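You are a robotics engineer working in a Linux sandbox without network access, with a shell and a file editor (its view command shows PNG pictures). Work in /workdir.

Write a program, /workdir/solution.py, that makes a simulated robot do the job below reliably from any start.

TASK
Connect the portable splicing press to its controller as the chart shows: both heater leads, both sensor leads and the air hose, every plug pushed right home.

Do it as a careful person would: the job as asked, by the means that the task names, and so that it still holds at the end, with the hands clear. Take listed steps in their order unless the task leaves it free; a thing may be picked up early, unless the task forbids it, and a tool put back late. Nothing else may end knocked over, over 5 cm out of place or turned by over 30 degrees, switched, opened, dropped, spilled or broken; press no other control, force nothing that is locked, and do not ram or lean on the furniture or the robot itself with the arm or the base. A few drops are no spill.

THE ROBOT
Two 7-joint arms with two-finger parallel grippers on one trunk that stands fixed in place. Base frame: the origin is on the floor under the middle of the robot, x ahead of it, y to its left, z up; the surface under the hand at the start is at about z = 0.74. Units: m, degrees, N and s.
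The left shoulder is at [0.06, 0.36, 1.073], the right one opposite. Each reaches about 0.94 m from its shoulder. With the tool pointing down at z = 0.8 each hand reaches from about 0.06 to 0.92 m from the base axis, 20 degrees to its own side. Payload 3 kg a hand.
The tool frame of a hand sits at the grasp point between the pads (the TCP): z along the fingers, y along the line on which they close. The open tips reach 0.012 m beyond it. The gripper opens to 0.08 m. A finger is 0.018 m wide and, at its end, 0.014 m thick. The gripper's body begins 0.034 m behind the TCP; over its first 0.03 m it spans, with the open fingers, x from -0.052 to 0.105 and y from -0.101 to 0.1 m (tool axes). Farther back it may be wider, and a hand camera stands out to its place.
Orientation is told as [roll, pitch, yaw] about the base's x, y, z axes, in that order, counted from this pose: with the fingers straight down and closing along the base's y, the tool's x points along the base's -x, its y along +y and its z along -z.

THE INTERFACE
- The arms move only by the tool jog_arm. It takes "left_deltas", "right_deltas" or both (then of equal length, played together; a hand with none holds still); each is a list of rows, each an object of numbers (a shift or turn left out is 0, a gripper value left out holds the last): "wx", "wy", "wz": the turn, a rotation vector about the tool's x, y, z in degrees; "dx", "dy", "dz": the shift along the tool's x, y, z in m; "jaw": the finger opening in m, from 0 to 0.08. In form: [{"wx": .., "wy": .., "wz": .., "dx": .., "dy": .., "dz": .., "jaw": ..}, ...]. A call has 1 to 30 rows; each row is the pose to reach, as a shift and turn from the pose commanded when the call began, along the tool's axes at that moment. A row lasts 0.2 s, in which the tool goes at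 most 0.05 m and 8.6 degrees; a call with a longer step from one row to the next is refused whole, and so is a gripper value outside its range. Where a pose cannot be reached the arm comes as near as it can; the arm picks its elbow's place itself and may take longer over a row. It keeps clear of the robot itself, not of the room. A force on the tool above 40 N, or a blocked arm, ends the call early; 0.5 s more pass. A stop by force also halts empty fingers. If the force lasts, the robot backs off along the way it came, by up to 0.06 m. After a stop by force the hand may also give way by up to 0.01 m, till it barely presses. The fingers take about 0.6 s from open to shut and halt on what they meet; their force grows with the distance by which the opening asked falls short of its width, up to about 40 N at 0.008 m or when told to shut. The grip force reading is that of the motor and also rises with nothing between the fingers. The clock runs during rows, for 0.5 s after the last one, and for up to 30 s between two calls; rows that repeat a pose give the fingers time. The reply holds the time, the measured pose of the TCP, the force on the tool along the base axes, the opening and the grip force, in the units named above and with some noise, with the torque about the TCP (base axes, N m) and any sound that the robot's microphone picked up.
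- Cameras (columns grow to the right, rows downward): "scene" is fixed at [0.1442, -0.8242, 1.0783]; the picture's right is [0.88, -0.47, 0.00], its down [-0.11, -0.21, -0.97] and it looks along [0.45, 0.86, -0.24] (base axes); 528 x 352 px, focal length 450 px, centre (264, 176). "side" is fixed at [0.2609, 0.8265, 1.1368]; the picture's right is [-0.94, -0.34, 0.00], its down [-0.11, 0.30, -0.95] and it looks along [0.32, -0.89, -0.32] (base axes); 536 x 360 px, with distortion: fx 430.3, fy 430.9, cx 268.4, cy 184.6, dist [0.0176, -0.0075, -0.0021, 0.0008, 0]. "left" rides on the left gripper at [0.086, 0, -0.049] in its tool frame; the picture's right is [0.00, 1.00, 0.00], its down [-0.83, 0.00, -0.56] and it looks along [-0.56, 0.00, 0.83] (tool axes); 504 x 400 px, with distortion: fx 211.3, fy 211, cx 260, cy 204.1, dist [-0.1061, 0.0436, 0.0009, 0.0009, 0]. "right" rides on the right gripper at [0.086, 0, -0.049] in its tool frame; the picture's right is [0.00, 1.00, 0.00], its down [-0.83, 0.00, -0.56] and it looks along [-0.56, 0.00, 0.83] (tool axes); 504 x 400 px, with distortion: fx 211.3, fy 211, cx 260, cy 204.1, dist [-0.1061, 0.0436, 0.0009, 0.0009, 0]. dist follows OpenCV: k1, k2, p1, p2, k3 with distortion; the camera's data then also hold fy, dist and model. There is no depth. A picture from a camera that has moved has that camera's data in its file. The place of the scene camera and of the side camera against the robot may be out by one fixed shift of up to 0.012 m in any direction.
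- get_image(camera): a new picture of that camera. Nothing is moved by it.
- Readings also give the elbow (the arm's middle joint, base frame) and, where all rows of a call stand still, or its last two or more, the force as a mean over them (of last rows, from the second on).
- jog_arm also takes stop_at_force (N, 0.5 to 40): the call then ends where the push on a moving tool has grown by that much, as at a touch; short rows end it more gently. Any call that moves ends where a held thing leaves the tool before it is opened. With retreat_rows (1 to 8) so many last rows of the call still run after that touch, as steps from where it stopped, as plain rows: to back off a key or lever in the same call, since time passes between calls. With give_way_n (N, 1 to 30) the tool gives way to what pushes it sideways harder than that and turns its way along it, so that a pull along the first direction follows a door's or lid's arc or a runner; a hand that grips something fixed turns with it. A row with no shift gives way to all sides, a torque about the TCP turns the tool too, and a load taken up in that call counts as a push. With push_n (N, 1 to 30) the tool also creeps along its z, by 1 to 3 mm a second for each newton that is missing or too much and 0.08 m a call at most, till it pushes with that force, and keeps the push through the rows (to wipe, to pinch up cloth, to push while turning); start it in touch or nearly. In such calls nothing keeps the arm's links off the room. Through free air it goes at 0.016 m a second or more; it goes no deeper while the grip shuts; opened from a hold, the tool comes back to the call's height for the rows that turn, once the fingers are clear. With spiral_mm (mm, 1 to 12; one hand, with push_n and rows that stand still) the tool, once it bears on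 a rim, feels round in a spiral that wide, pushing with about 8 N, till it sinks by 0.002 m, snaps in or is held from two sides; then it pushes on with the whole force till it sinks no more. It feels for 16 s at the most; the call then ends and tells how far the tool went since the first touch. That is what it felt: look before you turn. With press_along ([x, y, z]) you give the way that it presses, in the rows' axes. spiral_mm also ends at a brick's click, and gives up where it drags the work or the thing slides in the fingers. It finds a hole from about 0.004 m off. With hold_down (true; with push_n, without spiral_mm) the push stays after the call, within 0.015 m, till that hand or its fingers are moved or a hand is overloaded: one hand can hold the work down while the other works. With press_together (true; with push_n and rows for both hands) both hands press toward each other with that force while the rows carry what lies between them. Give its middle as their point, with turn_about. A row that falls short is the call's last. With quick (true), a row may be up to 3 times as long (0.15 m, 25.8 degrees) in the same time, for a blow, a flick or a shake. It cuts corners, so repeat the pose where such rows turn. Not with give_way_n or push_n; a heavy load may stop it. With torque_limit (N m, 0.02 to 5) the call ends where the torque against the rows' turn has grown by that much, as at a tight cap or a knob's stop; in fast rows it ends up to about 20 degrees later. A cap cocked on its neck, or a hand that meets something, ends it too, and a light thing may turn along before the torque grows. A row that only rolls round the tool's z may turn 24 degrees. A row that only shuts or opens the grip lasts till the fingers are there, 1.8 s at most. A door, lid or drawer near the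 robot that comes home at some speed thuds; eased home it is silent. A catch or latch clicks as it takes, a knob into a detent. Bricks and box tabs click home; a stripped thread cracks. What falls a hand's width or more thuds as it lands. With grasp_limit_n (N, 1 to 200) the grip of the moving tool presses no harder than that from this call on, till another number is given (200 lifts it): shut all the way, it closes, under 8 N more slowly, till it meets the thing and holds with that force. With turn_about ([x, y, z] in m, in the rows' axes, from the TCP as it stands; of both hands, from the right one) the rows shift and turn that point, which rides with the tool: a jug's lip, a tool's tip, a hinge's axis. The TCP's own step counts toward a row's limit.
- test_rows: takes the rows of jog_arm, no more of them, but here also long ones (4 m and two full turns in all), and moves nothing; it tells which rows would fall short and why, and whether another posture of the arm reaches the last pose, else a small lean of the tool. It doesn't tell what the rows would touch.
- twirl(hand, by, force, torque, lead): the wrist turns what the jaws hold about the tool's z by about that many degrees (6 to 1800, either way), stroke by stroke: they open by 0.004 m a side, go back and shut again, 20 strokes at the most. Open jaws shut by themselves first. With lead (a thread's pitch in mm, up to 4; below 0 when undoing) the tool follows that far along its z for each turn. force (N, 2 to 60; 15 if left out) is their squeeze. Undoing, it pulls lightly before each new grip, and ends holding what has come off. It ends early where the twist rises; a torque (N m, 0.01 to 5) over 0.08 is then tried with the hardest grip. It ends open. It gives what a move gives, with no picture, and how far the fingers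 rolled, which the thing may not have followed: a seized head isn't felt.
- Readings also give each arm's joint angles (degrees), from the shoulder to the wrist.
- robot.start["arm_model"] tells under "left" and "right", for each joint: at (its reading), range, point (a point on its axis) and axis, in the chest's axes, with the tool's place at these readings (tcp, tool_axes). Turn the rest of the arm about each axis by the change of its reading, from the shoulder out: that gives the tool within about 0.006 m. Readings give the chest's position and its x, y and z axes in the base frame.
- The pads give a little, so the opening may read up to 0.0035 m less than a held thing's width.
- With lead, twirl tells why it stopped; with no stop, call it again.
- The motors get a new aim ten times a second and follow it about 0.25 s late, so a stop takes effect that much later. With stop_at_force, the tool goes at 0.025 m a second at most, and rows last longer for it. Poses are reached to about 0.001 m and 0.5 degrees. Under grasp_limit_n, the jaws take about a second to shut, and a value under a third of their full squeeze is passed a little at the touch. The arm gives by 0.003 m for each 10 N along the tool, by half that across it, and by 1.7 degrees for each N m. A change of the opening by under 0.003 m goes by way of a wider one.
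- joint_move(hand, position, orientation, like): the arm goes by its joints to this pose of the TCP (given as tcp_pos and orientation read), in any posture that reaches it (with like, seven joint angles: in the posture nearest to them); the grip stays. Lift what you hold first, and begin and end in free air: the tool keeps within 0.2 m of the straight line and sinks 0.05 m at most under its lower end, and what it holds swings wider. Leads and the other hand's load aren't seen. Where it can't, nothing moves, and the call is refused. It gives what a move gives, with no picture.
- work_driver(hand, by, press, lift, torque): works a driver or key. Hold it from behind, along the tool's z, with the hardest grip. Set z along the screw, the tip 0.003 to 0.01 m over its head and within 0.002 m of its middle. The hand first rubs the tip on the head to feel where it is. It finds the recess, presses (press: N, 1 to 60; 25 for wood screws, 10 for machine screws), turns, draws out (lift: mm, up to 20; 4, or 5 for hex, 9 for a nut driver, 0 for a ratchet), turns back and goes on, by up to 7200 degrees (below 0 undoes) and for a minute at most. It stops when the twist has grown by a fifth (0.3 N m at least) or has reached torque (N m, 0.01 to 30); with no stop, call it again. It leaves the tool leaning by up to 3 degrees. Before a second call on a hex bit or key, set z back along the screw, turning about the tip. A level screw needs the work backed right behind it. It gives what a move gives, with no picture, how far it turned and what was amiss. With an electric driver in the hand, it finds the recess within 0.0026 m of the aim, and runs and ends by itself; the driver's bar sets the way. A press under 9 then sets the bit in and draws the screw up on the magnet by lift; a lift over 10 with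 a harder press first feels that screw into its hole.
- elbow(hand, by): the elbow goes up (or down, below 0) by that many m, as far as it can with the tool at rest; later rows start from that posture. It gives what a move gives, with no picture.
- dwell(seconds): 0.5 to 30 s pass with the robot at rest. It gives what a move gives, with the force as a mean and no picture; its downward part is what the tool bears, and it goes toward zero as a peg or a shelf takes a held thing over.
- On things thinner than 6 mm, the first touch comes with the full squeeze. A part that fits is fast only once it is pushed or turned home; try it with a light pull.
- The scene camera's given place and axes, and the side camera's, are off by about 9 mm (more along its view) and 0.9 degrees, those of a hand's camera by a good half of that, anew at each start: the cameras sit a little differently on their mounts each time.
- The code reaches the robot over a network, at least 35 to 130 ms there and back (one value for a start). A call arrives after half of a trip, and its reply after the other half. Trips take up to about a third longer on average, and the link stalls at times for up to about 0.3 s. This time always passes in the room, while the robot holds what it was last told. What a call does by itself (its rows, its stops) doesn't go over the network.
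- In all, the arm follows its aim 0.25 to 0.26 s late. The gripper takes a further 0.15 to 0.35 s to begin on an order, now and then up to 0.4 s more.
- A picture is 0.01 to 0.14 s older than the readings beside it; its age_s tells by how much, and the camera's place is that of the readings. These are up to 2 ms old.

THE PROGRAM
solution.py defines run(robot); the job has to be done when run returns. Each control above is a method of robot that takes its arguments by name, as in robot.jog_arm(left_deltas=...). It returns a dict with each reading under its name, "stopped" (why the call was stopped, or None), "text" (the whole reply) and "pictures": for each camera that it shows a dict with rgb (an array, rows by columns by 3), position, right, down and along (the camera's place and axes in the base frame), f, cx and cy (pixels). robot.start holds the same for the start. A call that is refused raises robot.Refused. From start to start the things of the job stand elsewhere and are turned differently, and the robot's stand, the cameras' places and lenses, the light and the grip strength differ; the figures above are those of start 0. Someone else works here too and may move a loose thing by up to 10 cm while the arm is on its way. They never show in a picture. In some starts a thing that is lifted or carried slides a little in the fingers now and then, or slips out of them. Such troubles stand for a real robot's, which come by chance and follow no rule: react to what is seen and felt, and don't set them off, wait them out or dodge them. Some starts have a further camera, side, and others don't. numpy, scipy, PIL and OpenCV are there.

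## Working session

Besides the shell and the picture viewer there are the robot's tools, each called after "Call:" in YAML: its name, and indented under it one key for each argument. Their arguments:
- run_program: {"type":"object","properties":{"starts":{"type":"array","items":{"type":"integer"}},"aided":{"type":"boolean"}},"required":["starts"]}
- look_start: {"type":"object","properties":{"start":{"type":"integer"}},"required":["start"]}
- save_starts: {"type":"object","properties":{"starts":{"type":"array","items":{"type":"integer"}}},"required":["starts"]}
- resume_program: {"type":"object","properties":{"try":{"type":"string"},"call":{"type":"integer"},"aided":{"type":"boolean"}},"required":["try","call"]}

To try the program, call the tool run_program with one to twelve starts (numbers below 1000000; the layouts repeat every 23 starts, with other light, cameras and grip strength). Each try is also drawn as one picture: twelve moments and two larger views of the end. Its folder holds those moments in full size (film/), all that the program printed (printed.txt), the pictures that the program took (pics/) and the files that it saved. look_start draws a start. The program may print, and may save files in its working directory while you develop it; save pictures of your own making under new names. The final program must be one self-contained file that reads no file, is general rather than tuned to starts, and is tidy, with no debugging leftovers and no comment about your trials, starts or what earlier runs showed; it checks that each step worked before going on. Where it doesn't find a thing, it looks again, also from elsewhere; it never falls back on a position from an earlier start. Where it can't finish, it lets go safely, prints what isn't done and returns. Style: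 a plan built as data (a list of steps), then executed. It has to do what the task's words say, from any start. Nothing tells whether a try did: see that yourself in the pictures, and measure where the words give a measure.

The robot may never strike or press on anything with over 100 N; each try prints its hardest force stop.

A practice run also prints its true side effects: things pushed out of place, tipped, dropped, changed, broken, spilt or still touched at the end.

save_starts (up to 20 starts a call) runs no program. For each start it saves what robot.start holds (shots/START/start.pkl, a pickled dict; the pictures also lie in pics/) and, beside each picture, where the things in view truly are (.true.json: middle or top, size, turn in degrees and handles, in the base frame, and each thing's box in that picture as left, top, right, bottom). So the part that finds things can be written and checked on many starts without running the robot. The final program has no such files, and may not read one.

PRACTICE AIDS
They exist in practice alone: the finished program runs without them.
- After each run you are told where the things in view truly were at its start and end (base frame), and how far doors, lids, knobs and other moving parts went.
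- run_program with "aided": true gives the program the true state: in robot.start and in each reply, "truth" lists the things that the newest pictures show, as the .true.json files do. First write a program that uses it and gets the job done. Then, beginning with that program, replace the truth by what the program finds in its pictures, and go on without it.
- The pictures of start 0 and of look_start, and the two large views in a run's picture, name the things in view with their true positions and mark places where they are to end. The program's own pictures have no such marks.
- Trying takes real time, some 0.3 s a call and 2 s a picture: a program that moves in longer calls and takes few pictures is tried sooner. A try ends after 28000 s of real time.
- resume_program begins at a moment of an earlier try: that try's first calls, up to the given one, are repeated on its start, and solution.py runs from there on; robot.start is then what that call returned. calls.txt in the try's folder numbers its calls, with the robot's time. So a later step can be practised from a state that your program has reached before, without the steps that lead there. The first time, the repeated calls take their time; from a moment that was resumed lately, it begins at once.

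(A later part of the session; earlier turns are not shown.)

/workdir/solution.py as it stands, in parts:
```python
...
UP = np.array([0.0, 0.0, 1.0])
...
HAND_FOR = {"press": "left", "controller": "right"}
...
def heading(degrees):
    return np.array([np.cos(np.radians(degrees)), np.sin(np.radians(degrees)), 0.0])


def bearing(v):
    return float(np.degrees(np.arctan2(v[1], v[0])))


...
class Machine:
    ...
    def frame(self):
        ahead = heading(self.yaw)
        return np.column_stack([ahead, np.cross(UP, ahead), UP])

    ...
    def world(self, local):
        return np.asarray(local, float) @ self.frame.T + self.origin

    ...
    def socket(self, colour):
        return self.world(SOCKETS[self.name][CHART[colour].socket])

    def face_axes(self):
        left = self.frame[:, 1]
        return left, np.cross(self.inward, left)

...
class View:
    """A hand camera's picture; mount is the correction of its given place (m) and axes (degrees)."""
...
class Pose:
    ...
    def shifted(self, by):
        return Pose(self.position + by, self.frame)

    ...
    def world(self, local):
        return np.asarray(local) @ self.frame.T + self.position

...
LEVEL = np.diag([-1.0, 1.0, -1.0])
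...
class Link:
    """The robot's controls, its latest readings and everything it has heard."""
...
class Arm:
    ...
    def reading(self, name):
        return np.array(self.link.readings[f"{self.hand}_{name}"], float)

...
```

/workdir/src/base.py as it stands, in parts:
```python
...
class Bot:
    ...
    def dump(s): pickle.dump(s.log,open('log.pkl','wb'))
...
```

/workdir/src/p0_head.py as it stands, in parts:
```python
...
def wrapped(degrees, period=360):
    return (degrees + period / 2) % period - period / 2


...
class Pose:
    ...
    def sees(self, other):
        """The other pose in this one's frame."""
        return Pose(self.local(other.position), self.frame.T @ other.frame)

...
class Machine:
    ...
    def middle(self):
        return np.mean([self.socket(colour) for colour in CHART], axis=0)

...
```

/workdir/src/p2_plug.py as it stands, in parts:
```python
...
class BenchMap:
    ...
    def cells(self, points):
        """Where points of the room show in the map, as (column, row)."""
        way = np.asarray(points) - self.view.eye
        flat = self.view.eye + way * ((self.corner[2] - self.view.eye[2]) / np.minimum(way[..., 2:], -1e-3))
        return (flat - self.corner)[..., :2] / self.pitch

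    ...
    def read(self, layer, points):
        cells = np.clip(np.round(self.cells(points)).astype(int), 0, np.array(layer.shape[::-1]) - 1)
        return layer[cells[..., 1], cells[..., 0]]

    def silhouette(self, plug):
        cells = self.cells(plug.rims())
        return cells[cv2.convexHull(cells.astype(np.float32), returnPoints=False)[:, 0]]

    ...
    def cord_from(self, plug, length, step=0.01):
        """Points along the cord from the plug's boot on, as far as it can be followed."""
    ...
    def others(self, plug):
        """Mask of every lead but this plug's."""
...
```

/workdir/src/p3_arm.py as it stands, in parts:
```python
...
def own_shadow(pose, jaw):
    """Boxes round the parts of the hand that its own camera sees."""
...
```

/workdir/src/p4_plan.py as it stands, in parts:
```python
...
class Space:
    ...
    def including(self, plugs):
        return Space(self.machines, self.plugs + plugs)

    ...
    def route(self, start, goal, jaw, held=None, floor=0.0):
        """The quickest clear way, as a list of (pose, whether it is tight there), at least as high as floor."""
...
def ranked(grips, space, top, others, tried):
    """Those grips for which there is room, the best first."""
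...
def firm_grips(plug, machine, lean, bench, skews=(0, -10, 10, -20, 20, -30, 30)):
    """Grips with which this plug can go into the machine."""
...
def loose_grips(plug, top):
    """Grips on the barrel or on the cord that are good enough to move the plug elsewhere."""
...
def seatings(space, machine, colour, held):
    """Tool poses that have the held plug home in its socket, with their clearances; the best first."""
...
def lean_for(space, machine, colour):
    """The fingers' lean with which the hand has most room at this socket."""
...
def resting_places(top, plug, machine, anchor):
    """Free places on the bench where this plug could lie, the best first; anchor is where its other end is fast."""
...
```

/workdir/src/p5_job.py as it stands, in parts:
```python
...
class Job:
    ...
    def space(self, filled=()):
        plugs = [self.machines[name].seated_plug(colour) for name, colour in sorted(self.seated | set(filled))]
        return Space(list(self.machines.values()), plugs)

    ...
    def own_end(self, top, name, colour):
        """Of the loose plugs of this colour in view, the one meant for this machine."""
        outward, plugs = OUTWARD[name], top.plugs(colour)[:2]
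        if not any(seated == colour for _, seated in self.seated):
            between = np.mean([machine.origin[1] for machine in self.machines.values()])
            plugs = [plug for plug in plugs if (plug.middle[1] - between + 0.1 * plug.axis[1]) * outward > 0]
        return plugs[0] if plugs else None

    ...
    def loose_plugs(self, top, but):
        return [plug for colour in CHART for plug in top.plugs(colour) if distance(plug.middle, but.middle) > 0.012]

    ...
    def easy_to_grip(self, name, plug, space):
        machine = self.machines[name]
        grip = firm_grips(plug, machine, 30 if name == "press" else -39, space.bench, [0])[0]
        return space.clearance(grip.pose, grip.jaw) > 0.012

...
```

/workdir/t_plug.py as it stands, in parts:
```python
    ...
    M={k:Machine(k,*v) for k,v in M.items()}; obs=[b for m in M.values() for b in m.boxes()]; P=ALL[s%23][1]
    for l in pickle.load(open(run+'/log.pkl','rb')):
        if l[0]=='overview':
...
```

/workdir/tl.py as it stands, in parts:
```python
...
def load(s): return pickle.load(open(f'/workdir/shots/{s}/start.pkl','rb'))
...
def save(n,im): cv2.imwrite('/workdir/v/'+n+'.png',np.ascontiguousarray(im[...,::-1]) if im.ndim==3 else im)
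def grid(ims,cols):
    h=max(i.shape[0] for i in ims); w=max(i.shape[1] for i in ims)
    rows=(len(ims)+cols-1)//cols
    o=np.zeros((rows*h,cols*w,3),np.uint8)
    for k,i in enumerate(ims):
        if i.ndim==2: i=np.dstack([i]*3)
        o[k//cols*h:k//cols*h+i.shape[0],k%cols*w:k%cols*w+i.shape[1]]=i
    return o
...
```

```bash
cd /workdir && df -h . | tail -1 && cat > src/z_dev.py <<'EOF'


import pickle, time, traceback
RESUME=%RESUME%
ONLY=%ONLY%
LOG=[]; TR=open('trace.txt','w'); N=[RESUME['n'] if RESUME else 0]; JOB=[None]; TAG=['']
def note(*a):
    print('%4d %6.1f'%(N[0],JOB[0].link.readings['time']),*a,file=TR,flush=True)
def r3(v,k=3): return np.round(np.asarray(v,float),k).tolist()
def state():
    j=JOB[0]
    return dict(n=N[0],machines={k:(m.origin.tolist(),float(m.yaw)) for k,m in j.machines.items()},mounts={h:a.mount.tolist() for h,a in j.arms.items()},seated=sorted(j.seated),parked=sorted(j.parked))
_call=Link.call
def call(self,control,**k):
    N[0]+=1; r=_call(self,control,**k)
    if control=='get_image':
        p=r['pictures'][k['camera']]
        LOG.append(dict(state(),tag=TAG[0],hand=k['camera'],pic={a:b for a,b in p.items() if a!='rgb'},read={a:b for a,b in self.readings.items() if a not in('pictures','text','truth')},truth=r.get('truth')))
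    if control=='test_rows' and 'every row is in reach' not in r['text']: note('   test:',r['text'][:150].replace('\n',' '))
    if r.get('stopped') or 'heard' in r['text']:
        h='left' if 'left_deltas' in k else 'right'
        note('   stop:',str(r.get('stopped'))[:110],re.findall('heard: (.*)',r['text']),r[h+'_tcp_pos'],r[h+'_ft_force'])
    return r
Link.call=call
def wrap(cls,name,before=None,after=None):
    f=getattr(cls,name)
    def g(self,*a,**k):
        if before: before(self,*a,**k)
        try: r=f(self,*a,**k)
        except Trouble as t:
            if not getattr(t,'told',0): note('  TROUBLE',name,t); t.told=1
            raise
        if after: after(self,r,*a,**k)
        return r
    g.__name__=name; setattr(cls,name,g)
def pl(p): return '%s %s %.0f'%(p.colour,r3(p.middle[:2]),bearing(p.axis))
def gr(g,p): return 'firm' *g.firm+' r%.1f face %.0f skew %.0f lean %.0f jaw %.0f cost %.1f'%(g.radius*1e3,g.facing,wrapped(g.facing-bearing(p.axis),180),np.degrees(np.arcsin(g.pose.frame[:,2]@heading(g.facing))),g.jaw*1e3,g.cost)
def tag(t): TAG[0]=t
wrap(Job,'overview',lambda s,name,*a:tag('over'))
wrap(Job,'close_look',lambda s,arm,p,f:tag('close '+p.colour))
wrap(Job,'choose_grip',None,lambda s,g,arm,top,p,*a:top.pitch<0.001 and note('  grip',pl(p),gr(g,p)))
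wrap(Job,'pick',None,lambda s,r,name,*a:note('  picked firm=%s w %.1f'%(r[0].firm,s.arms[HAND_FOR[name]].width*1e3),r3(r[1].position*1e3,1)))
wrap(Job,'lay_down',None,lambda s,r,name,*a:note('  laid',r3(s.arms[HAND_FOR[name]].pose.position[:2]),'face %.0f'%bearing(-s.arms[HAND_FOR[name]].pose.frame[:,0])))
def ins(s,r,name,c,held):
    a=s.arms[HAND_FOR[name]]; m=s.machines[name]; d=a.pose.world(held.position)-m.socket(c)
    note('  insert',r,'off(mm) lat/up/in',r3([d@v*1e3 for v in(*m.face_axes(),m.inward)],1),'w %.1f'%(a.width*1e3),'q',r3(a.reading('joint angles'),0))
wrap(Job,'insert',None,ins)
for _n in('travel','find_plug','let_go'): wrap(Job,_n)
def run(robot):
    job=JOB[0]=Job(robot); plan=PLAN; t0=time.time(); bad=[]
    if RESUME:
        job.machines={k:Machine(k,np.array(o),y) for k,(o,y) in RESUME['machines'].items()}; job.seated=set(RESUME['seated']); job.parked=set(RESUME['parked'])
        for h,m in RESUME['mounts'].items(): job.arms[h].mount=np.array(m)
    try:
        for k,(step,*a) in enumerate(PLAN):
            if (RESUME and k<RESUME['step']) or (ONLY and k>=ONLY): continue
            note('STEP',k,step.__name__,*[x for x in a if isinstance(x,str)]); LOG.append(dict(state(),step=k))
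            try: getattr(job,step.__name__)(*a)
            except Trouble as t: note('FAILED',t); print('FAILED',k,t); bad.append(k)
            if len(bad)>1: break
    except Exception: print(traceback.format_exc()[-900:])
    finally:
        note('END'); print('seated',len(job.seated),'pops',job.link.sounds.count('pop'),'real %.0f'%(time.time()-t0))
        pickle.dump(LOG,open('log.pkl','wb'))
def print(*a,_p=print,**k):
    if 'file' in k or 'trying again' not in str(a[0]): _p(*a,**k)
EOF
cat > mk.py <<'EOF'
"""mk.py [final] [only=N] [resume=RUN:STEP]"""
import sys,glob,pickle
src=''.join(open(f).read() for f in sorted(glob.glob('/workdir/src/p[0-9]_*.py')))
o=dict(a.split('=') for a in sys.argv[1:] if '=' in a); res=None
if 'resume' in o:
    r,k=o['resume'].split(':'); L=pickle.load(open(sorted(glob.glob('/workdir/runs/%s*'%r))[-1]+'/log.pkl','rb'))
    res=[l for l in L if l.get('step')==int(k)][0]; print('resume at call',res['n'])
if 'final' not in sys.argv:
    src+=open('/workdir/src/z_dev.py').read().replace('%RESUME%',repr(res)).replace('%ONLY%',o.get('only','0'))
    if 'extra' in o: src+=open('/workdir/src/'+o['extra']).read()
open('/workdir/solution.py','w').write(src); compile(src,'s','exec')
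EOF
cat > dev.py <<'EOF'
import glob,pickle,time,os,sys
for _f in sorted(glob.glob('/workdir/src/p[0-9]_*.py')): exec(compile(open(_f).read(),_f,'exec'))
import tl
np.set_printoptions(precision=4,suppress=True,linewidth=200)
ALL=pickle.load(open('/workdir/truth_all.pkl','rb'))
def rundir(n): return sorted(glob.glob('/workdir/runs/%s*'%n))[-1]
def log(n): return pickle.load(open(rundir(n)+'/log.pkl','rb'))
class Fake:
    start={}
def revive(n,call):
    """job and view of a logged picture"""
    l=[l for l in log(n) if l['n']==call and 'pic' in l][0]; j=Job(Fake); j.link.readings=l['read']
    j.machines={k:Machine(k,np.array(o),y) for k,(o,y) in l['machines'].items()}; j.seated=set(l['seated'])
    a=j.arms[l['hand']]; a.mount=np.array(l['mounts'][l['hand']])
    pic=dict(l['pic'],rgb=cv2.imread(rundir(n)+'/pics/%03d_%s.png'%(call,l['hand']))[...,::-1].copy())
    return j,View(pic,l['hand'],a.mount,own_shadow(a.pose,a.width)),l
COL=dict(red=(255,0,0),black=(0,0,0),blue=(0,0,255),green=(0,200,0),yellow=(255,255,0))
def draw(t,plugs=(),lines=()):
    im=np.full(t.seen.shape+(3,),120,np.uint8); im[t.top]=170; im[t.seen&t.top]=230; im[t.dark]=70
    for c,m in t.masks.items(): im[m]=COL[c]
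    for p in plugs:
        cv2.polylines(im,[t.silhouette(p).round().astype(np.int32)],True,(255,0,255)); cv2.line(im,*[tuple(t.cells(q).round().astype(int).tolist()) for q in(p.middle,p.at(0.035))],(255,0,255))
    for l in lines: cv2.polylines(im,[t.cells(l).round().astype(np.int32)],False,(0,255,255))
    return np.ascontiguousarray(im.transpose(1,0,2)[::-1,::-1])
EOF
cat > t_off.py <<'EOF'
from dev import *
C=pickle.load(open('cals.pkl','rb')); ims=[]
def mkview(l,mounts):
    tag,h,pic,r=l; pose=Pose(np.array(r[h+'_tcp_pos']),Rotation.from_euler('xyz',r[h+'_orientation'],degrees=True).as_matrix()@LEVEL)
    return View(pic,h,mounts[h],own_shadow(pose,r[h+'_gripper_width'])),pose
for s,(mounts,M,run) in list(C.items())[:6]:
    j=Job(Fake); j.machines={k:Machine(k,*v) for k,v in M.items()}
    for l in pickle.load(open(run+'/log.pkl','rb')):
        if l[0]=='overview':
            v,pose=mkview(l,mounts); top=j.map(v,v.eye+[0.19,0,0],(0.56,0.72),0.001); name='press' if l[1]=='left' else 'controller'; m=j.machines[name]; sp=j.space(); P=[]; Ls=[]
            for c in ORDER[name]:
                t0=time.process_time(); p=j.own_end(top,name,c)
                if not p: print(s,name,c,'NONE'); continue
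                P.append(p); Ls.append(top.cord_from(p,0.2)); loose=j.loose_plugs(top,p); t1=time.process_time(); lean=lean_for(sp,m,c)
                g=ranked(loose_grips(p,top)+firm_grips(p,m,lean,sp.bench),sp.including(loose),top,top.others(p),[])[0]; t2=time.process_time()
                held=g.pose.sees(g.aligned.pose); out=''
                if g.firm:
                    home,gap=seatings(sp,m,c,held)[0]; w=sp.route(g.pose.shifted(UP*.03),home.shifted(-m.inward*0.038),0.02,held); out='gap %.1f way %d tight %d'%(gap*1e3,len(w),sum(t for _,t in w))
                else:
                    R=[r for r in resting_places(top,p,m,None)]; r=next((r for r in R if j.easy_to_grip(name,r,sp.including(loose))),None); out=('rest',len(R),r and (r.middle-p.middle).round(2)[:2]); r and Ls.append(r.at(np.array([-.03,.03])))
                print(s,name[0],c,'lean',lean,'firm' if g.firm else 'r%.1f'%(g.radius*1e3),'face %.0f skew %.0f jaw %.0f cost %.1f'%(g.facing,wrapped(g.facing-bearing(p.axis),180),g.jaw*1e3,g.cost),out,'t %.1f %.1f %.1f'%(t1-t0,t2-t1,time.process_time()-t2))
            ims.append(draw(top,P,Ls)[100:])
tl.save('a',tl.grid(ims[:12],3))
EOF
python t_off.py
```

```text
/dev/vda        252G  1.8G   80G   3% /
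23 p yellow lean 30 firm face 90 skew -10 jaw 32 cost 0.1 gap 3.3 way 20 tight 0 t 0.5 0.1 0.1
23 p black lean 30 firm face 92 skew 0 jaw 33 cost 0.0 gap 4.2 way 14 tight 0 t 0.5 0.2 0.1
23 p green lean 30 firm face 90 skew -10 jaw 32 cost 0.1 gap 12.5 way 14 tight 0 t 0.5 0.1 0.0
23 p blue lean 30 r8.0 face -60 skew 36 jaw 51 cost 2.1 ('rest', 468, array([-0.06,  0.03])) t 0.4 0.1 0.1
23 p red lean 30 r10.0 face 90 skew -5 jaw 33 cost 1.2 ('rest', 457, array([-0.05,  0.03])) t 0.6 0.1 0.1
23 c red lean -39 r10.0 face 30 skew -42 jaw 64 cost 2.4 ('rest', 321, array([-0.08, -0.23])) t 0.7 0.1 0.1
23 controller black NONE
23 c blue lean -39 r8.0 face 15 skew -68 jaw 80 cost 6.8 ('rest', 321, array([-0.13, -0.12])) t 0.8 0.2 0.1
23 c green lean -39 firm face 101 skew 0 jaw 27 cost 0.2 gap 9.4 way 24 tight 0 t 0.6 0.2 0.1
23 c yellow lean -39 r7.0 face -75 skew 5 jaw 27 cost 1.2 ('rest', 385, array([-0.01, -0.05])) t 0.6 0.1 0.1
24 p yellow lean 30 firm face 87 skew 0 jaw 22 cost 2.4 gap 3.3 way 13 tight 0 t 0.3 0.1 0.0
24 p black lean 30 firm face 90 skew 0 jaw 33 cost 0.0 gap 4.2 way 14 tight 0 t 0.3 0.1 0.0
24 p green lean 30 firm face 91 skew 0 jaw 27 cost 0.0 gap 12.5 way 16 tight 0 t 0.3 0.1 0.1
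24 p blue lean 30 r8.0 face -90 skew -0 jaw 27 cost 1.9 ('rest', 582, array([0.03, 0.06])) t 0.3 0.1 0.1
24 p red lean 30 firm face 82 skew -10 jaw 38 cost 0.1 gap 13.5 way 13 tight 0 t 0.3 0.1 0.0
24 c red lean -31 firm face 90 skew 0 jaw 28 cost 2.1 gap 5.2 way 23 tight 3 t 0.2 0.2 0.4
24 c black lean -39 firm face 70 skew -30 jaw 52 cost 2.1 gap 6.9 way 26 tight 2 t 0.2 0.2 0.3
24 c blue lean -39 r8.0 face 75 skew -16 jaw 36 cost 1.3 ('rest', 441, array([-0.03, -0.06])) t 0.2 0.1 0.1
24 c green lean -39 firm face 80 skew -10 jaw 32 cost 0.1 gap 9.4 way 30 tight 0 t 0.2 0.2 0.1
24 c yellow lean -39 firm face 86 skew 0 jaw 27 cost 0.0 gap 9.4 way 28 tight 0 t 0.3 0.2 0.1
25 press yellow NONE
25 p black lean 30 firm face 90 skew 0 jaw 33 cost 0.0 gap 4.2 way 12 tight 0 t 0.6 0.1 0.0
25 p green lean 30 firm face 88 skew -10 jaw 32 cost 0.1 gap 12.5 way 15 tight 0 t 0.6 0.1 0.0
25 p blue lean 30 r8.0 face -60 skew 30 jaw 45 cost 7.5 ('rest', 516, array([-0.08,  0.08])) t 0.8 0.1 0.1
25 p red lean 30 r10.0 face -75 skew 18 jaw 41 cost 1.3 ('rest', 527, array([-0.04,  0.01])) t 0.7 0.1 0.1
25 c red lean -39 r10.0 face -30 skew 63 jaw 80 cost 4.4 ('rest', 343, array([-0.06,  0.  ])) t 0.6 0.2 0.1
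25 c black lean -39 firm face 83 skew 0 jaw 28 cost 0.5 gap 6.9 way 27 tight 0 t 0.6 0.2 0.1
25 c blue lean -39 r8.0 face 75 skew -15 jaw 35 cost 3.0 ('rest', 334, array([-0.05, -0.11])) t 0.8 0.1 0.1
25 c green lean -39 firm face 87 skew -10 jaw 32 cost 0.1 gap 9.4 way 26 tight 0 t 0.6 0.2 0.1
25 c yellow lean -39 firm face 96 skew 0 jaw 27 cost 0.0 gap 9.4 way 24 tight 0 t 0.8 0.2 0.1
26 p yellow lean 30 firm face 19 skew -10 jaw 32 cost 0.1 gap 3.3 way 5 tight 0 t 0.6 0.1 0.0
26 p black lean 30 firm face 81 skew 0 jaw 33 cost 0.0 gap 4.2 way 12 tight 0 t 0.5 0.1 0.0
26 p green lean 30 firm face 84 skew 0 jaw 27 cost 0.0 gap 12.5 way 17 tight 0 t 0.5 0.1 0.1
26 p blue lean 30 r8.0 face 15 skew -87 jaw 80 cost 4.9 ('rest', 459, array([-0.1 ,  0.06])) t 0.6 0.1 0.1
26 p red lean 30 firm face 52 skew -30 jaw 52 cost 1.2 gap 13.5 way 15 tight 1 t 0.5 0.1 0.0
26 c red lean -39 firm face 91 skew 10 jaw 38 cost 0.6 gap 6.9 way 26 tight 0 t 0.5 0.2 0.1
26 c black lean -39 firm face 82 skew 0 jaw 28 cost 2.0 gap 6.9 way 22 tight 0 t 0.4 0.2 0.1
26 c blue lean -39 r8.0 face 90 skew -11 jaw 33 cost 1.2 ('rest', 555, array([-0.16, -0.03])) t 0.5 0.1 0.1
26 c green lean -39 firm face 85 skew 0 jaw 22 cost 2.3 gap 9.4 way 27 tight 0 t 0.4 0.2 0.1
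26 c yellow lean -39 firm face 79 skew 0 jaw 27 cost 0.0 gap 9.4 way 28 tight 0 t 0.4 0.2 0.1
28 p yellow lean 30 firm face 82 skew -10 jaw 32 cost 2.8 gap 3.3 way 16 tight 0 t 0.3 0.1 0.0
28 p black lean 30 firm face 80 skew -10 jaw 38 cost 0.2 gap 4.2 way 12 tight 0 t 0.4 0.1 0.0
28 p green lean 30 firm face 94 skew 0 jaw 27 cost 0.0 gap 12.5 way 15 tight 0 t 0.3 0.1 0.1
28 p blue lean 30 firm face 64 skew -30 jaw 43 cost 3.0 gap 12.0 way 8 tight 2 t 0.4 0.1 0.0
28 p red lean 30 r10.0 face -75 skew 15 jaw 39 cost 1.3 ('rest', 458, array([-0.03,  0.04])) t 0.3 0.1 0.1
28 c red lean -31 firm face 110 skew 20 jaw 44 cost 1.4 gap 6.3 way 25 tight 1 t 0.5 0.2 0.1
28 c black lean -39 firm face 89 skew 0 jaw 28 cost 1.4 gap 6.9 way 25 tight 3 t 0.4 0.2 0.4
28 c blue lean -39 firm face 83 skew -10 jaw 34 cost 0.4 gap 8.6 way 27 tight 1 t 0.7 0.2 0.1
28 c green lean -39 firm face 94 skew 0 jaw 27 cost 0.0 gap 9.4 way 27 tight 0 t 0.5 0.2 0.1
28 c yellow lean -39 firm face 83 skew -10 jaw 32 cost 0.5 gap 9.4 way 24 tight 0 t 0.5 0.2 0.1
30 p yellow lean 30 r7.0 face 60 skew -30 jaw 44 cost 2.2 ('rest', 390, array([-0.01,  0.08])) t 0.3 0.1 0.1
30 p black lean 30 firm face 90 skew 0 jaw 28 cost 1.0 gap 4.2 way 11 tight 0 t 0.4 0.1 0.0
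30 p green lean 30 firm face 90 skew 0 jaw 27 cost 0.0 gap 12.5 way 13 tight 0 t 0.4 0.1 0.0
30 p blue lean 30 r8.0 face -45 skew 46 jaw 63 cost 3.1 ('rest', 381, array([-0.05,  0.12])) t 0.5 0.1 0.1
30 p red lean 30 firm face 75 skew -10 jaw 38 cost 1.2 gap 13.5 way 16 tight 0 t 0.4 0.1 0.0
```

```bash
cd /workdir && python mk.py
```

```text
(no output)
```

Call:
run_program:
  starts: [10,24,28,30]
  aided: true

```text
start 10: the program ran to its end; ended at 331 s after 290 calls; force stops 0; side effects: none; picture: runs/011_start10/film.png
truly, at the start (base frame, m): red heater lead middle [0.639, 0.081, 0.744]; red heater plug middle [0.642, 0.378, 0.75], turned -1.0 degrees; red heater plug middle [0.636, -0.215, 0.75], turned 179.0 degrees; black heater lead middle [0.557, 0.077, 0.744]; black heater plug middle [0.557, 0.373, 0.75], turned 0.0 degrees; black heater plug middle [0.556, -0.22, 0.75], turned 180.0 degrees; blue air hose middle [0.696, 0.072, 0.744]; blue air plug middle [0.712, 0.365, 0.748], turned 177.0 degrees; blue air plug middle [0.68, -0.221, 0.748], turned 177.0 degrees; green sensor lead middle [0.501, 0.073, 0.743]; green sensor plug middle [0.514, 0.366, 0.747], turned -2.0 degrees; green sensor plug middle [0.488, -0.22, 0.747], turned 177.0 degrees; yellow sensor lead middle [0.595, 0.088, 0.743]; yellow sensor plug middle [0.601, 0.381, 0.747], turned -1.0 degrees; yellow sensor plug middle [0.59, -0.206, 0.747], turned 179.0 degrees; portable splicing press middle [0.841, 0.256, 0.824], turned -86.0 degrees
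truly, at the end (base frame, m): red heater lead middle [0.639, 0.081, 0.744]; red heater plug middle [0.642, 0.378, 0.75], turned -1.0 degrees; red heater plug middle [0.636, -0.215, 0.75], turned 179.0 degrees; black heater lead middle [0.562, 0.08, 0.744]; black heater plug middle [0.557, 0.377, 0.75], turned 5.0 degrees; black heater plug middle [0.556, -0.216, 0.75], turned -180.0 degrees; blue air hose middle [0.697, 0.23, 0.744]; blue air plug middle [0.7, 0.523, 0.748], turned 175.0 degrees; blue air plug middle [0.704, -0.062, 0.748], turned -180.0 degrees; green sensor lead middle [0.501, 0.073, 0.743]; green sensor plug middle [0.514, 0.366, 0.747], turned -2.0 degrees; green sensor plug middle [0.488, -0.22, 0.747], turned 177.0 degrees; yellow sensor lead middle [0.6, 0.173, 0.743]; yellow sensor plug middle [0.604, 0.465, 0.747], turned -4.0 degrees; yellow sensor plug middle [0.591, -0.119, 0.747], turned -177.0 degrees
FAILED 4 the yellow plug would not go into the press
FAILED 5 the black plug would not go into the press
seated 0 pops 0 real 426

start 24: the program ran to its end; ended at 800 s after 485 calls; force stops 0; side effects: none; picture: runs/011_start24/film.png
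truly, at the start (base frame, m): red heater lead middle [0.527, 0.011, 0.744]; red heater plug middle [0.518, 0.307, 0.75], turned 2.0 degrees; red heater plug middle [0.536, -0.285, 0.75], turned -178.0 degrees; black heater lead middle [0.445, -0.042, 0.745]; black heater plug middle [0.454, 0.254, 0.75], turned 180.0 degrees; black heater plug middle [0.467, -0.337, 0.75], turned 9.0 degrees; blue air hose middle [0.562, -0.082, 0.744]; blue air plug middle [0.556, 0.212, 0.748], turned -179.0 degrees; blue air plug middle [0.569, -0.375, 0.748], turned -179.0 degrees; green sensor lead middle [0.378, -0.114, 0.743]; green sensor plug middle [0.373, 0.179, 0.747], turned 1.0 degrees; green sensor plug middle [0.383, -0.408, 0.747], turned -179.0 degrees; yellow sensor lead middle [0.458, -0.207, 0.743]; yellow sensor plug middle [0.49, 0.082, 0.747], turned -4.0 degrees; yellow sensor plug middle [0.429, -0.497, 0.747], turned 176.0 degrees; portable splicing press middle [0.707, 0.109, 0.824], turned -100.0 degrees
truly, at the end (base frame, m): red heater lead middle [0.598, 0.056, 0.813]; red heater plug middle [0.651, 0.225, 0.84], turned -92.0 degrees; red heater plug middle [0.718, -0.105, 0.818], turned -176.0 degrees; black heater lead middle [0.565, -0.039, 0.764]; black heater plug middle [0.642, 0.176, 0.785], turned 31.0 degrees; black heater plug middle [0.573, -0.329, 0.75], turned -10.0 degrees; blue air hose middle [0.616, -0.022, 0.83]; blue air plug middle [0.636, 0.122, 0.879], turned 75.0 degrees; blue air plug middle [0.709, -0.208, 0.815], turned 120.0 degrees; green sensor lead middle [0.616, -0.085, 0.809]; green sensor plug middle [0.626, 0.068, 0.84], turned 66.0 degrees; green sensor plug middle [0.705, -0.26, 0.815], turned 160.0 degrees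; yellow sensor lead middle [0.602, -0.161, 0.784]; yellow sensor plug middle [0.617, 0.019, 0.785], turned -104.0 degrees; yellow sensor plug middle [0.7, -0.312, 0.815], turned 172.0 degrees
FAILED 11 the black plug would not go into the controller
seated 9 pops 0 real 1423

start 28: the program ran to its end; ended at 1008 s after 633 calls; force stops 1, the hardest at 40 N; side effects: sp upper sensor a on the floor; sp upper sensor b on the floor; picture: runs/011_start28/film.png
truly, at the start (base frame, m): red heater lead middle [0.584, 0.138, 0.744]; red heater plug middle [0.584, 0.435, 0.75], turned 0.0 degrees; red heater plug middle [0.583, -0.158, 0.75], turned 180.0 degrees; black heater lead middle [0.504, 0.142, 0.744]; black heater plug middle [0.504, 0.439, 0.75], turned 0.0 degrees; black heater plug middle [0.503, -0.154, 0.75], turned 180.0 degrees; blue air hose middle [0.628, -0.025, 0.744]; blue air plug middle [0.611, 0.268, 0.748], turned -177.0 degrees; blue air plug middle [0.644, -0.318, 0.748], turned -177.0 degrees; green sensor lead middle [0.465, -0.016, 0.743]; green sensor plug middle [0.443, 0.276, 0.747], turned 4.0 degrees; green sensor plug middle [0.487, -0.309, 0.747], turned -176.0 degrees; yellow sensor lead middle [0.529, 0.06, 0.743]; yellow sensor plug middle [0.518, 0.353, 0.747], turned 2.0 degrees; yellow sensor plug middle [0.54, -0.234, 0.747], turned -178.0 degrees; press controller middle [0.764, -0.076, 0.806], turned -104.0 degrees
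truly, at the end (base frame, m): red heater lead middle [0.636, 0.182, 0.817]; red heater plug middle [0.67, 0.355, 0.84], turned 67.0 degrees; red heater plug middle [0.767, 0.03, 0.818], turned 162.0 degrees; black heater lead middle [0.668, 0.133, 0.835]; black heater plug middle [0.677, 0.305, 0.785], turned 96.0 degrees; black heater plug middle [0.755, -0.021, 0.818], turned -179.0 degrees; blue air hose middle [0.661, 0.103, 0.832]; blue air plug middle [0.687, 0.252, 0.88], turned -79.0 degrees; blue air plug middle [0.743, -0.071, 0.815], turned 94.0 degrees; green sensor lead middle [0.394, -0.291, 0.006]; green sensor plug middle [0.431, -0.574, 0.007], turned -4.0 degrees; green sensor plug middle [0.253, -0.042, 0.007], turned -143.0 degrees; yellow sensor lead middle [0.59, 0.145, 0.78]; yellow sensor plug middle [0.701, 0.148, 0.785], turned 98.0 degrees; yellow sensor plug middle [0.701, 0.024, 0.749], turned 21.0 degrees; press controller middle [0.764, -0.076, 0.806], turned -104.0 degrees
FAILED 6 the green plug would not go into the press
FAILED 13 the green plug would not go into the controller
seated 7 pops 0 real 1780

start 30: the program ran to its end; ended at 632 s after 388 calls; force stops 0; side effects: none; picture: runs/011_start30/film.png
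truly, at the start (base frame, m): red heater lead middle [0.7, -0.077, 0.745]; red heater plug middle [0.682, 0.216, 0.75], turned -6.0 degrees; red heater plug middle [0.73, -0.369, 0.75], turned -179.0 degrees; black heater lead middle [0.604, -0.063, 0.744]; black heater plug middle [0.606, 0.234, 0.75], turned -1.0 degrees; black heater plug middle [0.6, -0.359, 0.75], turned 179.0 degrees; blue air hose middle [0.714, 0.003, 0.744]; blue air plug middle [0.728, 0.297, 0.748], turned 179.0 degrees; blue air plug middle [0.692, -0.289, 0.748], turned 179.0 degrees; green sensor lead middle [0.569, -0.14, 0.743]; green sensor plug middle [0.568, 0.153, 0.747], turned 0.0 degrees; green sensor plug middle [0.57, -0.434, 0.747], turned -180.0 degrees; yellow sensor lead middle [0.642, -0.03, 0.743]; yellow sensor plug middle [0.642, 0.263, 0.747], turned 0.0 degrees; yellow sensor plug middle [0.642, -0.324, 0.747], turned 180.0 degrees; portable splicing press middle [0.853, 0.172, 0.824], turned -76.0 degrees
truly, at the end (base frame, m): red heater lead middle [0.737, 0.082, 0.813]; red heater plug middle [0.754, 0.256, 0.84], turned -74.0 degrees; red heater plug middle [0.829, -0.071, 0.818], turned 121.0 degrees; black heater lead middle [0.736, 0.031, 0.814]; black heater plug middle [0.766, 0.208, 0.785], turned 62.0 degrees; black heater plug middle [0.829, -0.123, 0.818], turned 168.0 degrees; blue air hose middle [0.654, 0.137, 0.799]; blue air plug middle [0.782, 0.155, 0.88], turned -71.0 degrees; blue air plug middle [0.786, 0.003, 0.748], turned -138.0 degrees; green sensor lead middle [0.745, -0.041, 0.801]; green sensor plug middle [0.795, 0.102, 0.84], turned 93.0 degrees; green sensor plug middle [0.828, -0.227, 0.815], turned 171.0 degrees; yellow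 sensor lead middle [0.66, 0.047, 0.765]; yellow sensor plug middle [0.807, 0.053, 0.785], turned -75.0 degrees; yellow sensor plug middle [0.75, -0.083, 0.747], turned 10.0 degrees; press controller middle [0.85, -0.175, 0.806], turned -90.0 degrees
FAILED 12 the blue plug would not go into the controller
FAILED 14 the yellow plug would not go into the controller
seated 8 pops 0 real 1025
```

```bash
cd /workdir; cut -c1-200 runs/011_start10/trace.txt | head -50
```

```text
   0    0.0 STEP 0 survey press
  12   14.9 STEP 1 survey controller
  24   32.1 STEP 2 calibrate
  24   32.1 STEP 3 make_room press
  31   42.4   grip blue [0.712, 0.364] 87  r8.0 face -45 skew 48 lean 30 jaw 66 cost 2.7
  39   57.0   picked firm=False w 14.5 [12.1, -0.1, 2.8]
  44   65.2   laid [0.701, 0.533] face -96
  46   70.1 STEP 4 connect press yellow
  49   71.8    test: left hand would fall short: row 1, 2 (row 1: joint 1, 7 at its end (1 is at the shoulder); short by 0.021 m and 15.0 degrees; another posture of the a
  53   76.8    test: left hand would fall short: row 1, 2 (row 1: joint 1, 7 at its end (1 is at the shoulder); short by 0.007 m and 20.0 degrees; another posture of the a
  54   76.8   grip yellow [0.601, 0.379] 89  r7.0 face -90 skew 1 lean 0 jaw 25 cost 1.8
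  59   84.8   picked firm=False w 12.7 [14.4, -0.4, 6.4]
  62   88.8    stop: stopped in row 5 (left hand): the force on the tool changed by as much as was asked; the commanded pose now li [] [0.613, 0.4576, 0.7533] [-0.2, 0.2, 0.1]
  64   91.5   laid [0.613, 0.459] face -96
  67   95.7    test: left hand would fall short: row 1, 2 (row 1: joint 3, 7 at its end (1 is at the shoulder); short by 0.012 m and 6.0 degrees; another posture of the ar
  68   95.7    test: left hand would fall short: row 1, 2 (row 1: joint 3, 7 at its end (1 is at the shoulder); short by 0.012 m and 6.0 degrees; another posture of the ar
  69   95.7    test: left hand would fall short: row 2 (row 2: joint 2, 7 at its end (1 is at the shoulder); short by 0.045 m and 1.0 degrees; another posture of the arm r
  70   95.7    test: left hand would fall short: row 2 (row 2: joint 2, 7 at its end (1 is at the shoulder); short by 0.045 m and 1.0 degrees; another posture of the arm r
  74  101.3    test: left hand would fall short: row 1, 2 (row 1: joint 3, 7 at its end (1 is at the shoulder); short by 0.003 m and 8.0 degrees; another posture of the ar
  75  101.3    test: left hand would fall short: row 1, 2 (row 1: joint 3, 7 at its end (1 is at the shoulder); short by 0.003 m and 8.0 degrees; another posture of the ar
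  76  101.3    test: left hand would fall short: row 2 (row 2: joint 2, 7 at its end (1 is at the shoulder); short by 0.068 m and 1.0 degrees; another posture of the arm r
  77  101.3    test: left hand would fall short: row 2 (row 2: joint 2, 7 at its end (1 is at the shoulder); short by 0.068 m and 1.0 degrees; another posture of the arm r
  78  101.3   grip yellow [0.614, 0.459] 84  r7.0 face -90 skew 6 lean 0 jaw 28 cost 1.2
  84  111.3   picked firm=False w 12.5 [14.1, 1.2, 5.4]
  89  117.6   laid [0.603, 0.459] face -96
  92  121.8    test: left hand would fall short: row 1, 2 (row 1: joint 3, 7 at its end (1 is at the shoulder); short by 0.012 m and 6.0 degrees; another posture of the ar
  93  121.8    test: left hand would fall short: row 1, 2 (row 1: joint 1, 3, 7 at its end (1 is at the shoulder); short by 0.021 m and 11.0 degrees; another posture of th
  94  121.8    test: left hand would fall short: row 1, 2 (row 1: joint 3, 7 at its end (1 is at the shoulder); short by 0.012 m and 6.0 degrees; another posture of the ar
  95  121.8    test: left hand would fall short: row 1, 2 (row 1: joint 1, 3, 7 at its end (1 is at the shoulder); short by 0.021 m and 11.0 degrees; another posture of th
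  99  127.4    test: left hand would fall short: row 1, 2 (row 1: joint 3, 7 at its end (1 is at the shoulder); short by 0.003 m and 9.0 degrees; another posture of the ar
 100  127.4    test: left hand would fall short: row 1, 2 (row 1: joint 3, 7 at its end (1 is at the shoulder); short by 0.003 m and 9.0 degrees; another posture of the ar
 101  127.4    test: left hand would fall short: row 1, 2 (row 1: joint 7 at its end (1 is at the shoulder); short by 0.004 m and 8.0 degrees; another posture of the arm r
 102  127.4    test: left hand would fall short: row 1, 2 (row 1: joint 7 at its end (1 is at the shoulder); short by 0.004 m and 8.0 degrees; another posture of the arm r
 103  127.4   grip yellow [0.603, 0.459] 85  r7.0 face -90 skew 5 lean 0 jaw 27 cost 1.2
 110  137.9   picked firm=False w 12.7 [12.8, -0.3, 5.5]
 115  144.1   laid [0.605, 0.463] face -96
 118  148.4    test: left hand would fall short: row 1, 2 (row 1: joint 3, 7 at its end (1 is at the shoulder); short by 0.013 m and 6.0 degrees; another posture of the ar
 119  148.4    test: left hand would fall short: row 1, 2 (row 1: joint 3, 7 at its end (1 is at the shoulder); short by 0.013 m and 6.0 degrees; another posture of the ar
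 120  148.4    test: left hand would fall short: row 1, 2 (row 1: joint 3, 7 at its end (1 is at the shoulder); short by 0.021 m and 11.0 degrees; another posture of the a
 121  148.4    test: left hand would fall short: row 1, 2 (row 1: joint 3, 7 at its end (1 is at the shoulder); short by 0.021 m and 11.0 degrees; another posture of the a
 125  155.1    test: left hand would fall short: row 1, 2 (row 1: joint 3, 7 at its end (1 is at the shoulder); short by 0.017 m and 6.0 degrees; another posture of the ar
 126  155.1    test: left hand would fall short: row 1, 2 (row 1: joint 3, 7 at its end (1 is at the shoulder); short by 0.017 m and 6.0 degrees; another posture of the ar
 127  155.1    test: left hand would fall short: row 1, 2 (row 1: joint 3, 7 at its end (1 is at the shoulder); short by 0.03 m and 10.0 degrees; another posture of the ar
 128  155.1    test: left hand would fall short: row 1, 2 (row 1: joint 3, 7 at its end (1 is at the shoulder); short by 0.03 m and 10.0 degrees; another posture of the ar
 129  155.1   grip yellow [0.605, 0.461] 85  r7.0 face 90 skew 5 lean 0 jaw 27 cost 1.2
 134  163.6   picked firm=False w 12.8 [-16.2, 0.4, 7.2]
 139  169.6   laid [0.604, 0.458] face 85
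 142  173.7    test: left hand would fall short: row 1, 2 (row 1: joint 3, 7 at its end (1 is at the shoulder); short by 0.012 m and 6.0 degrees; another posture of the ar
 143  173.7    test: left hand would fall short: row 1, 2 (row 1: joint 3, 7 at its end (1 is at the shoulder); short by 0.012 m and 6.0 degrees; another posture of the ar
 144  173.7    test: left hand would fall short: row 1, 2 (row 1: joint 1, 3, 7 at its end (1 is at the shoulder); short by 0.021 m and 11.0 degrees; another posture of th
```

```bash
cd /workdir && cut -c1-170 runs/011_start24/trace.txt | sed 's/ q \[.*//; s/it sank and bears.*\[.snap/SANK [snap/' | head -120
```

```text
   0    0.0 STEP 0 survey press
  10   11.8 STEP 1 survey controller
  22   28.6 STEP 2 calibrate
  22   28.6 STEP 3 make_room press
  25   34.7 STEP 4 connect press yellow
  31   41.0   grip yellow [0.49, 0.08] 86 firm r7.0 face 86 skew 0 lean 30 jaw 22 cost 2.0
  36   47.9    stop: stopped in row 5 (left hand): the force on the tool changed by as much as was asked; the commanded pose now li [] [0.4898, 0.0683, 0.7609] [0.1, -0.3
  38   51.2   picked firm=False w 12.3 [-15.4, 0.0, 25.3]
  43   57.3   laid [0.476, 0.077] face 70
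  49   65.9   grip yellow [0.48, 0.09] 78 firm r7.0 face 78 skew 0 lean 30 jaw 27 cost 0.0
  52   70.8    stop: stopped in row 5 (left hand): the force on the tool changed by as much as was asked; the commanded pose now li [] [0.4781, 0.0791, 0.7553] [-0.1, 0.2
  54   74.0   picked firm=True w 13.1 [-17.9, -0.3, 20.1]
  61   87.1    stop: stopped in row 3 (left hand): SANK [snap'] [0.6046, 0.0205, 0.7937] [-1.
  61   87.1   insert True off(mm) lat/up/in [0.2, -0.3, 0.1] w 13.1
  63   90.9 STEP 5 connect press black
  69   98.4   grip black [0.451, 0.252] 90 firm r10.0 face 90 skew 0 lean 30 jaw 33 cost 0.0
  76  108.6   picked firm=True w 19.0 [-20.1, -0.0, 18.5]
  83  121.5    stop: stopped in row 3 (left hand): SANK [snap'] [0.6311, 0.1781, 0.7915] [-1.
  83  121.5   insert True off(mm) lat/up/in [0.1, 0.2, -0.1] w 19.0
  85  125.0 STEP 6 connect press green
  91  134.3   grip green [0.373, 0.177] 92 firm r7.0 face 92 skew 0 lean 30 jaw 27 cost 0.0
  98  144.3   picked firm=True w 12.8 [-18.2, -0.4, 19.8]
 103  156.1    stop: stopped in row 3 (left hand): SANK [snap'] [0.6126, 0.0701, 0.8481] [0.4
 103  156.1   insert True off(mm) lat/up/in [0.1, -0.1, -0.4] w 12.7
 105  159.7 STEP 7 connect press blue
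 111  167.0   grip blue [0.555, 0.209] 90  r8.0 face -90 skew -0 lean 30 jaw 27 cost 1.9
 117  177.5   picked firm=False w 14.7 [13.1, 0.0, 1.5]
 120  181.8    stop: stopped in row 5 (left hand): the force on the tool changed by as much as was asked; the commanded pose now li [] [0.4264, 0.183, 0.7557] [0.3, 0.4, 
 122  184.4   laid [0.426, 0.183] face -110
 128  194.0   grip blue [0.426, 0.188] 99 firm r8.0 face 89 skew -10 lean 30 jaw 34 cost 0.1
 135  204.6   picked firm=True w 14.7 [-17.5, 0.1, 19.1]
 141  216.5    stop: stopped in row 3 (left hand): SANK [snap'] [0.6227, 0.1241, 0.8886] [-1.
 141  216.5   insert True off(mm) lat/up/in [0.8, 0.4, -0.9] w 14.6
 143  220.1 STEP 8 connect press red
 149  227.0   grip red [0.519, 0.297] 78 firm r10.0 face 78 skew 0 lean 30 jaw 33 cost 0.0
 156  237.1   picked firm=True w 18.6 [-20.2, 1.7, 18.1]
 163  251.5    stop: stopped in row 3 (left hand): SANK [snap'] [0.6403, 0.2283, 0.8467] [-2.
 163  251.5   insert True off(mm) lat/up/in [2.0, 0.3, 0.0] w 18.6
 165  255.1 STEP 9 make_room controller
 168  261.2 STEP 10 connect controller red
 174  268.3   grip red [0.517, -0.243] -73 firm r10.0 face 97 skew -10 lean -31 jaw 38 cost 2.0
 181  283.0   picked firm=False w 22.2 [13.7, -0.8, 15.7]
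 184  286.3    stop: stopped in row 1 (right hand): the force on the tool changed by as much as was asked; the commanded pose now l [] [0.4172, -0.1215, 0.7865] [2.7, -1.
 186  288.7   laid [0.418, -0.122] face 76
 192  298.8   grip red [0.41, -0.135] -97 firm r10.0 face 113 skew 30 lean -31 jaw 52 cost 3.9
 199  309.9   picked firm=True w 19.1 [13.8, 0.2, 14.7]
 210  362.3   insert False off(mm) lat/up/in [-6.1, -1.8, -34.0] w 18.1
 216  372.9   laid [0.496, -0.149] face 75
 222  381.9   grip red [0.492, -0.151] -113 firm r10.0 face 67 skew 0 lean -31 jaw 33 cost 0.0
 229  392.2   picked firm=True w 18.8 [13.7, -0.6, 14.6]
 235  405.0    stop: stopped in row 3 (right hand): it sank and bears again, or is held from two sides; the commanded pose is now t [] [0.7134, -0.1082, 0.8245] [0.8, 1.4
 241  415.4    stop: stopped in row 3 (right hand): SANK [snap'] [0.7137, -0.1087, 0.8208] [0.
 241  415.4   insert True off(mm) lat/up/in [0.0, 0.4, -0.0] w 18.8
 243  419.0 STEP 11 connect controller black
 248  427.3   TROUBLE close_look the black plug is not where it was
 259  442.8   TROUBLE close_look the black plug is not where it was
 270  458.1   TROUBLE close_look the black plug is not where it was
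 281  473.6   TROUBLE close_look the black plug is not where it was
 292  488.7   TROUBLE close_look the black plug is not where it was
 303  504.5   TROUBLE close_look the black plug is not where it was
 314  519.8   TROUBLE close_look the black plug is not where it was
 321  530.6   TROUBLE close_look the black plug is not where it was
 323  533.7 FAILED the black plug would not go into the controller
 323  533.7 STEP 12 connect controller blue
 329  541.8   grip blue [0.446, -0.28] -128  r3.5 face 60 skew 8 lean 0 jaw 21 cost 4.7
 333  548.1    stop: stopped in row 5 (right hand): the force on the tool changed by as much as was asked; the commanded pose now l [] [0.4971, -0.2126, 0.7526] [0.3, 0.2
 335  551.3   picked firm=False w 6.5 [98.7, 0.7, 9.7]
 340  557.9   laid [0.533, -0.232] face 76
 346  566.9   grip blue [0.502, -0.309] -111  r3.5 face 75 skew 6 lean 0 jaw 22 cost 4.6
 353  577.2   picked firm=False w 6.1 [98.3, -0.1, 8.3]
 358  584.1   laid [0.447, -0.183] face 75
 364  591.2   grip blue [0.396, -0.254] -130  r8.0 face 0 skew -50 lean 0 jaw 68 cost 5.2
 369  598.4    stop: stopped in row 6 (right hand): the force on the tool changed by as much as was asked; the commanded pose now l [] [0.396, -0.2533, 0.755] [-1.6, 0.0,
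 371  601.8   picked firm=False w 29.1 [14.3, -0.8, 7.7]
 376  609.6   laid [0.492, -0.31] face 76
 382  618.6   grip blue [0.486, -0.318] -84 firm r8.0 face 86 skew -10 lean -39 jaw 34 cost 0.1
 389  629.5   picked firm=True w 14.5 [12.7, 0.1, 19.9]
 395  641.4    stop: stopped in row 3 (right hand): it sank and bears again, or is held from two sides; the commanded pose is now t [] [0.7015, -0.2075, 0.8275] [-0.6, 0.
 398  648.2    stop: stopped in row 3 (right hand): it sank and bears again, or is held from two sides; the commanded pose is now t [] [0.7019, -0.2079, 0.8276] [0.7, 0.6
 399  649.8   insert False off(mm) lat/up/in [0.7, -0.1, -38.3] w 14.5
 404  659.4   laid [0.484, -0.302] face 75
 410  667.8   grip blue [0.481, -0.311] -120 firm r8.0 face 60 skew 0 lean -39 jaw 29 cost 0.0
 417  678.6   picked firm=True w 14.8 [12.1, 0.8, 19.8]
 421  689.4    stop: stopped in row 3 (right hand): SANK [snap'] [0.7009, -0.2079, 0.8225] [1.
 421  689.4   insert True off(mm) lat/up/in [1.4, -0.1, 0.8] w 14.8
 423  693.0 STEP 13 connect controller green
 429  701.9   grip green [0.384, -0.339] -82  r7.0 face -15 skew 67 lean 0 jaw 80 cost 3.4
 435  713.4   picked firm=False w 35.6 [-15.5, -0.2, 6.6]
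 440  721.6   laid [0.502, -0.309] face -105
 446  730.9   grip green [0.501, -0.336] -117 firm r7.0 face 63 skew 0 lean -39 jaw 27 cost 0.0
 453  742.0   picked firm=True w 12.4 [11.4, 0.1, 21.6]
 460  755.3    stop: stopped in row 3 (right hand): SANK [snap'] [0.6953, -0.2594, 0.8236] [-0
 460  755.3   insert True off(mm) lat/up/in [0.8, 0.4, 0.4] w 12.4
 462  758.7 STEP 14 connect controller yellow
 468  766.8   grip yellow [0.381, -0.437] -101 firm r7.0 face 79 skew 0 lean -39 jaw 27 cost 0.0
 475  777.7   picked firm=True w 12.5 [11.1, -0.4, 21.6]
 482  792.6    stop: stopped in row 3 (right hand): SANK [snap'] [0.6905, -0.3112, 0.8237] [1.
 482  792.6   insert True off(mm) lat/up/in [0.4, 0.1, 0.1] w 12.5
 484  796.0 STEP 15 park right
 485  799.9 END
```

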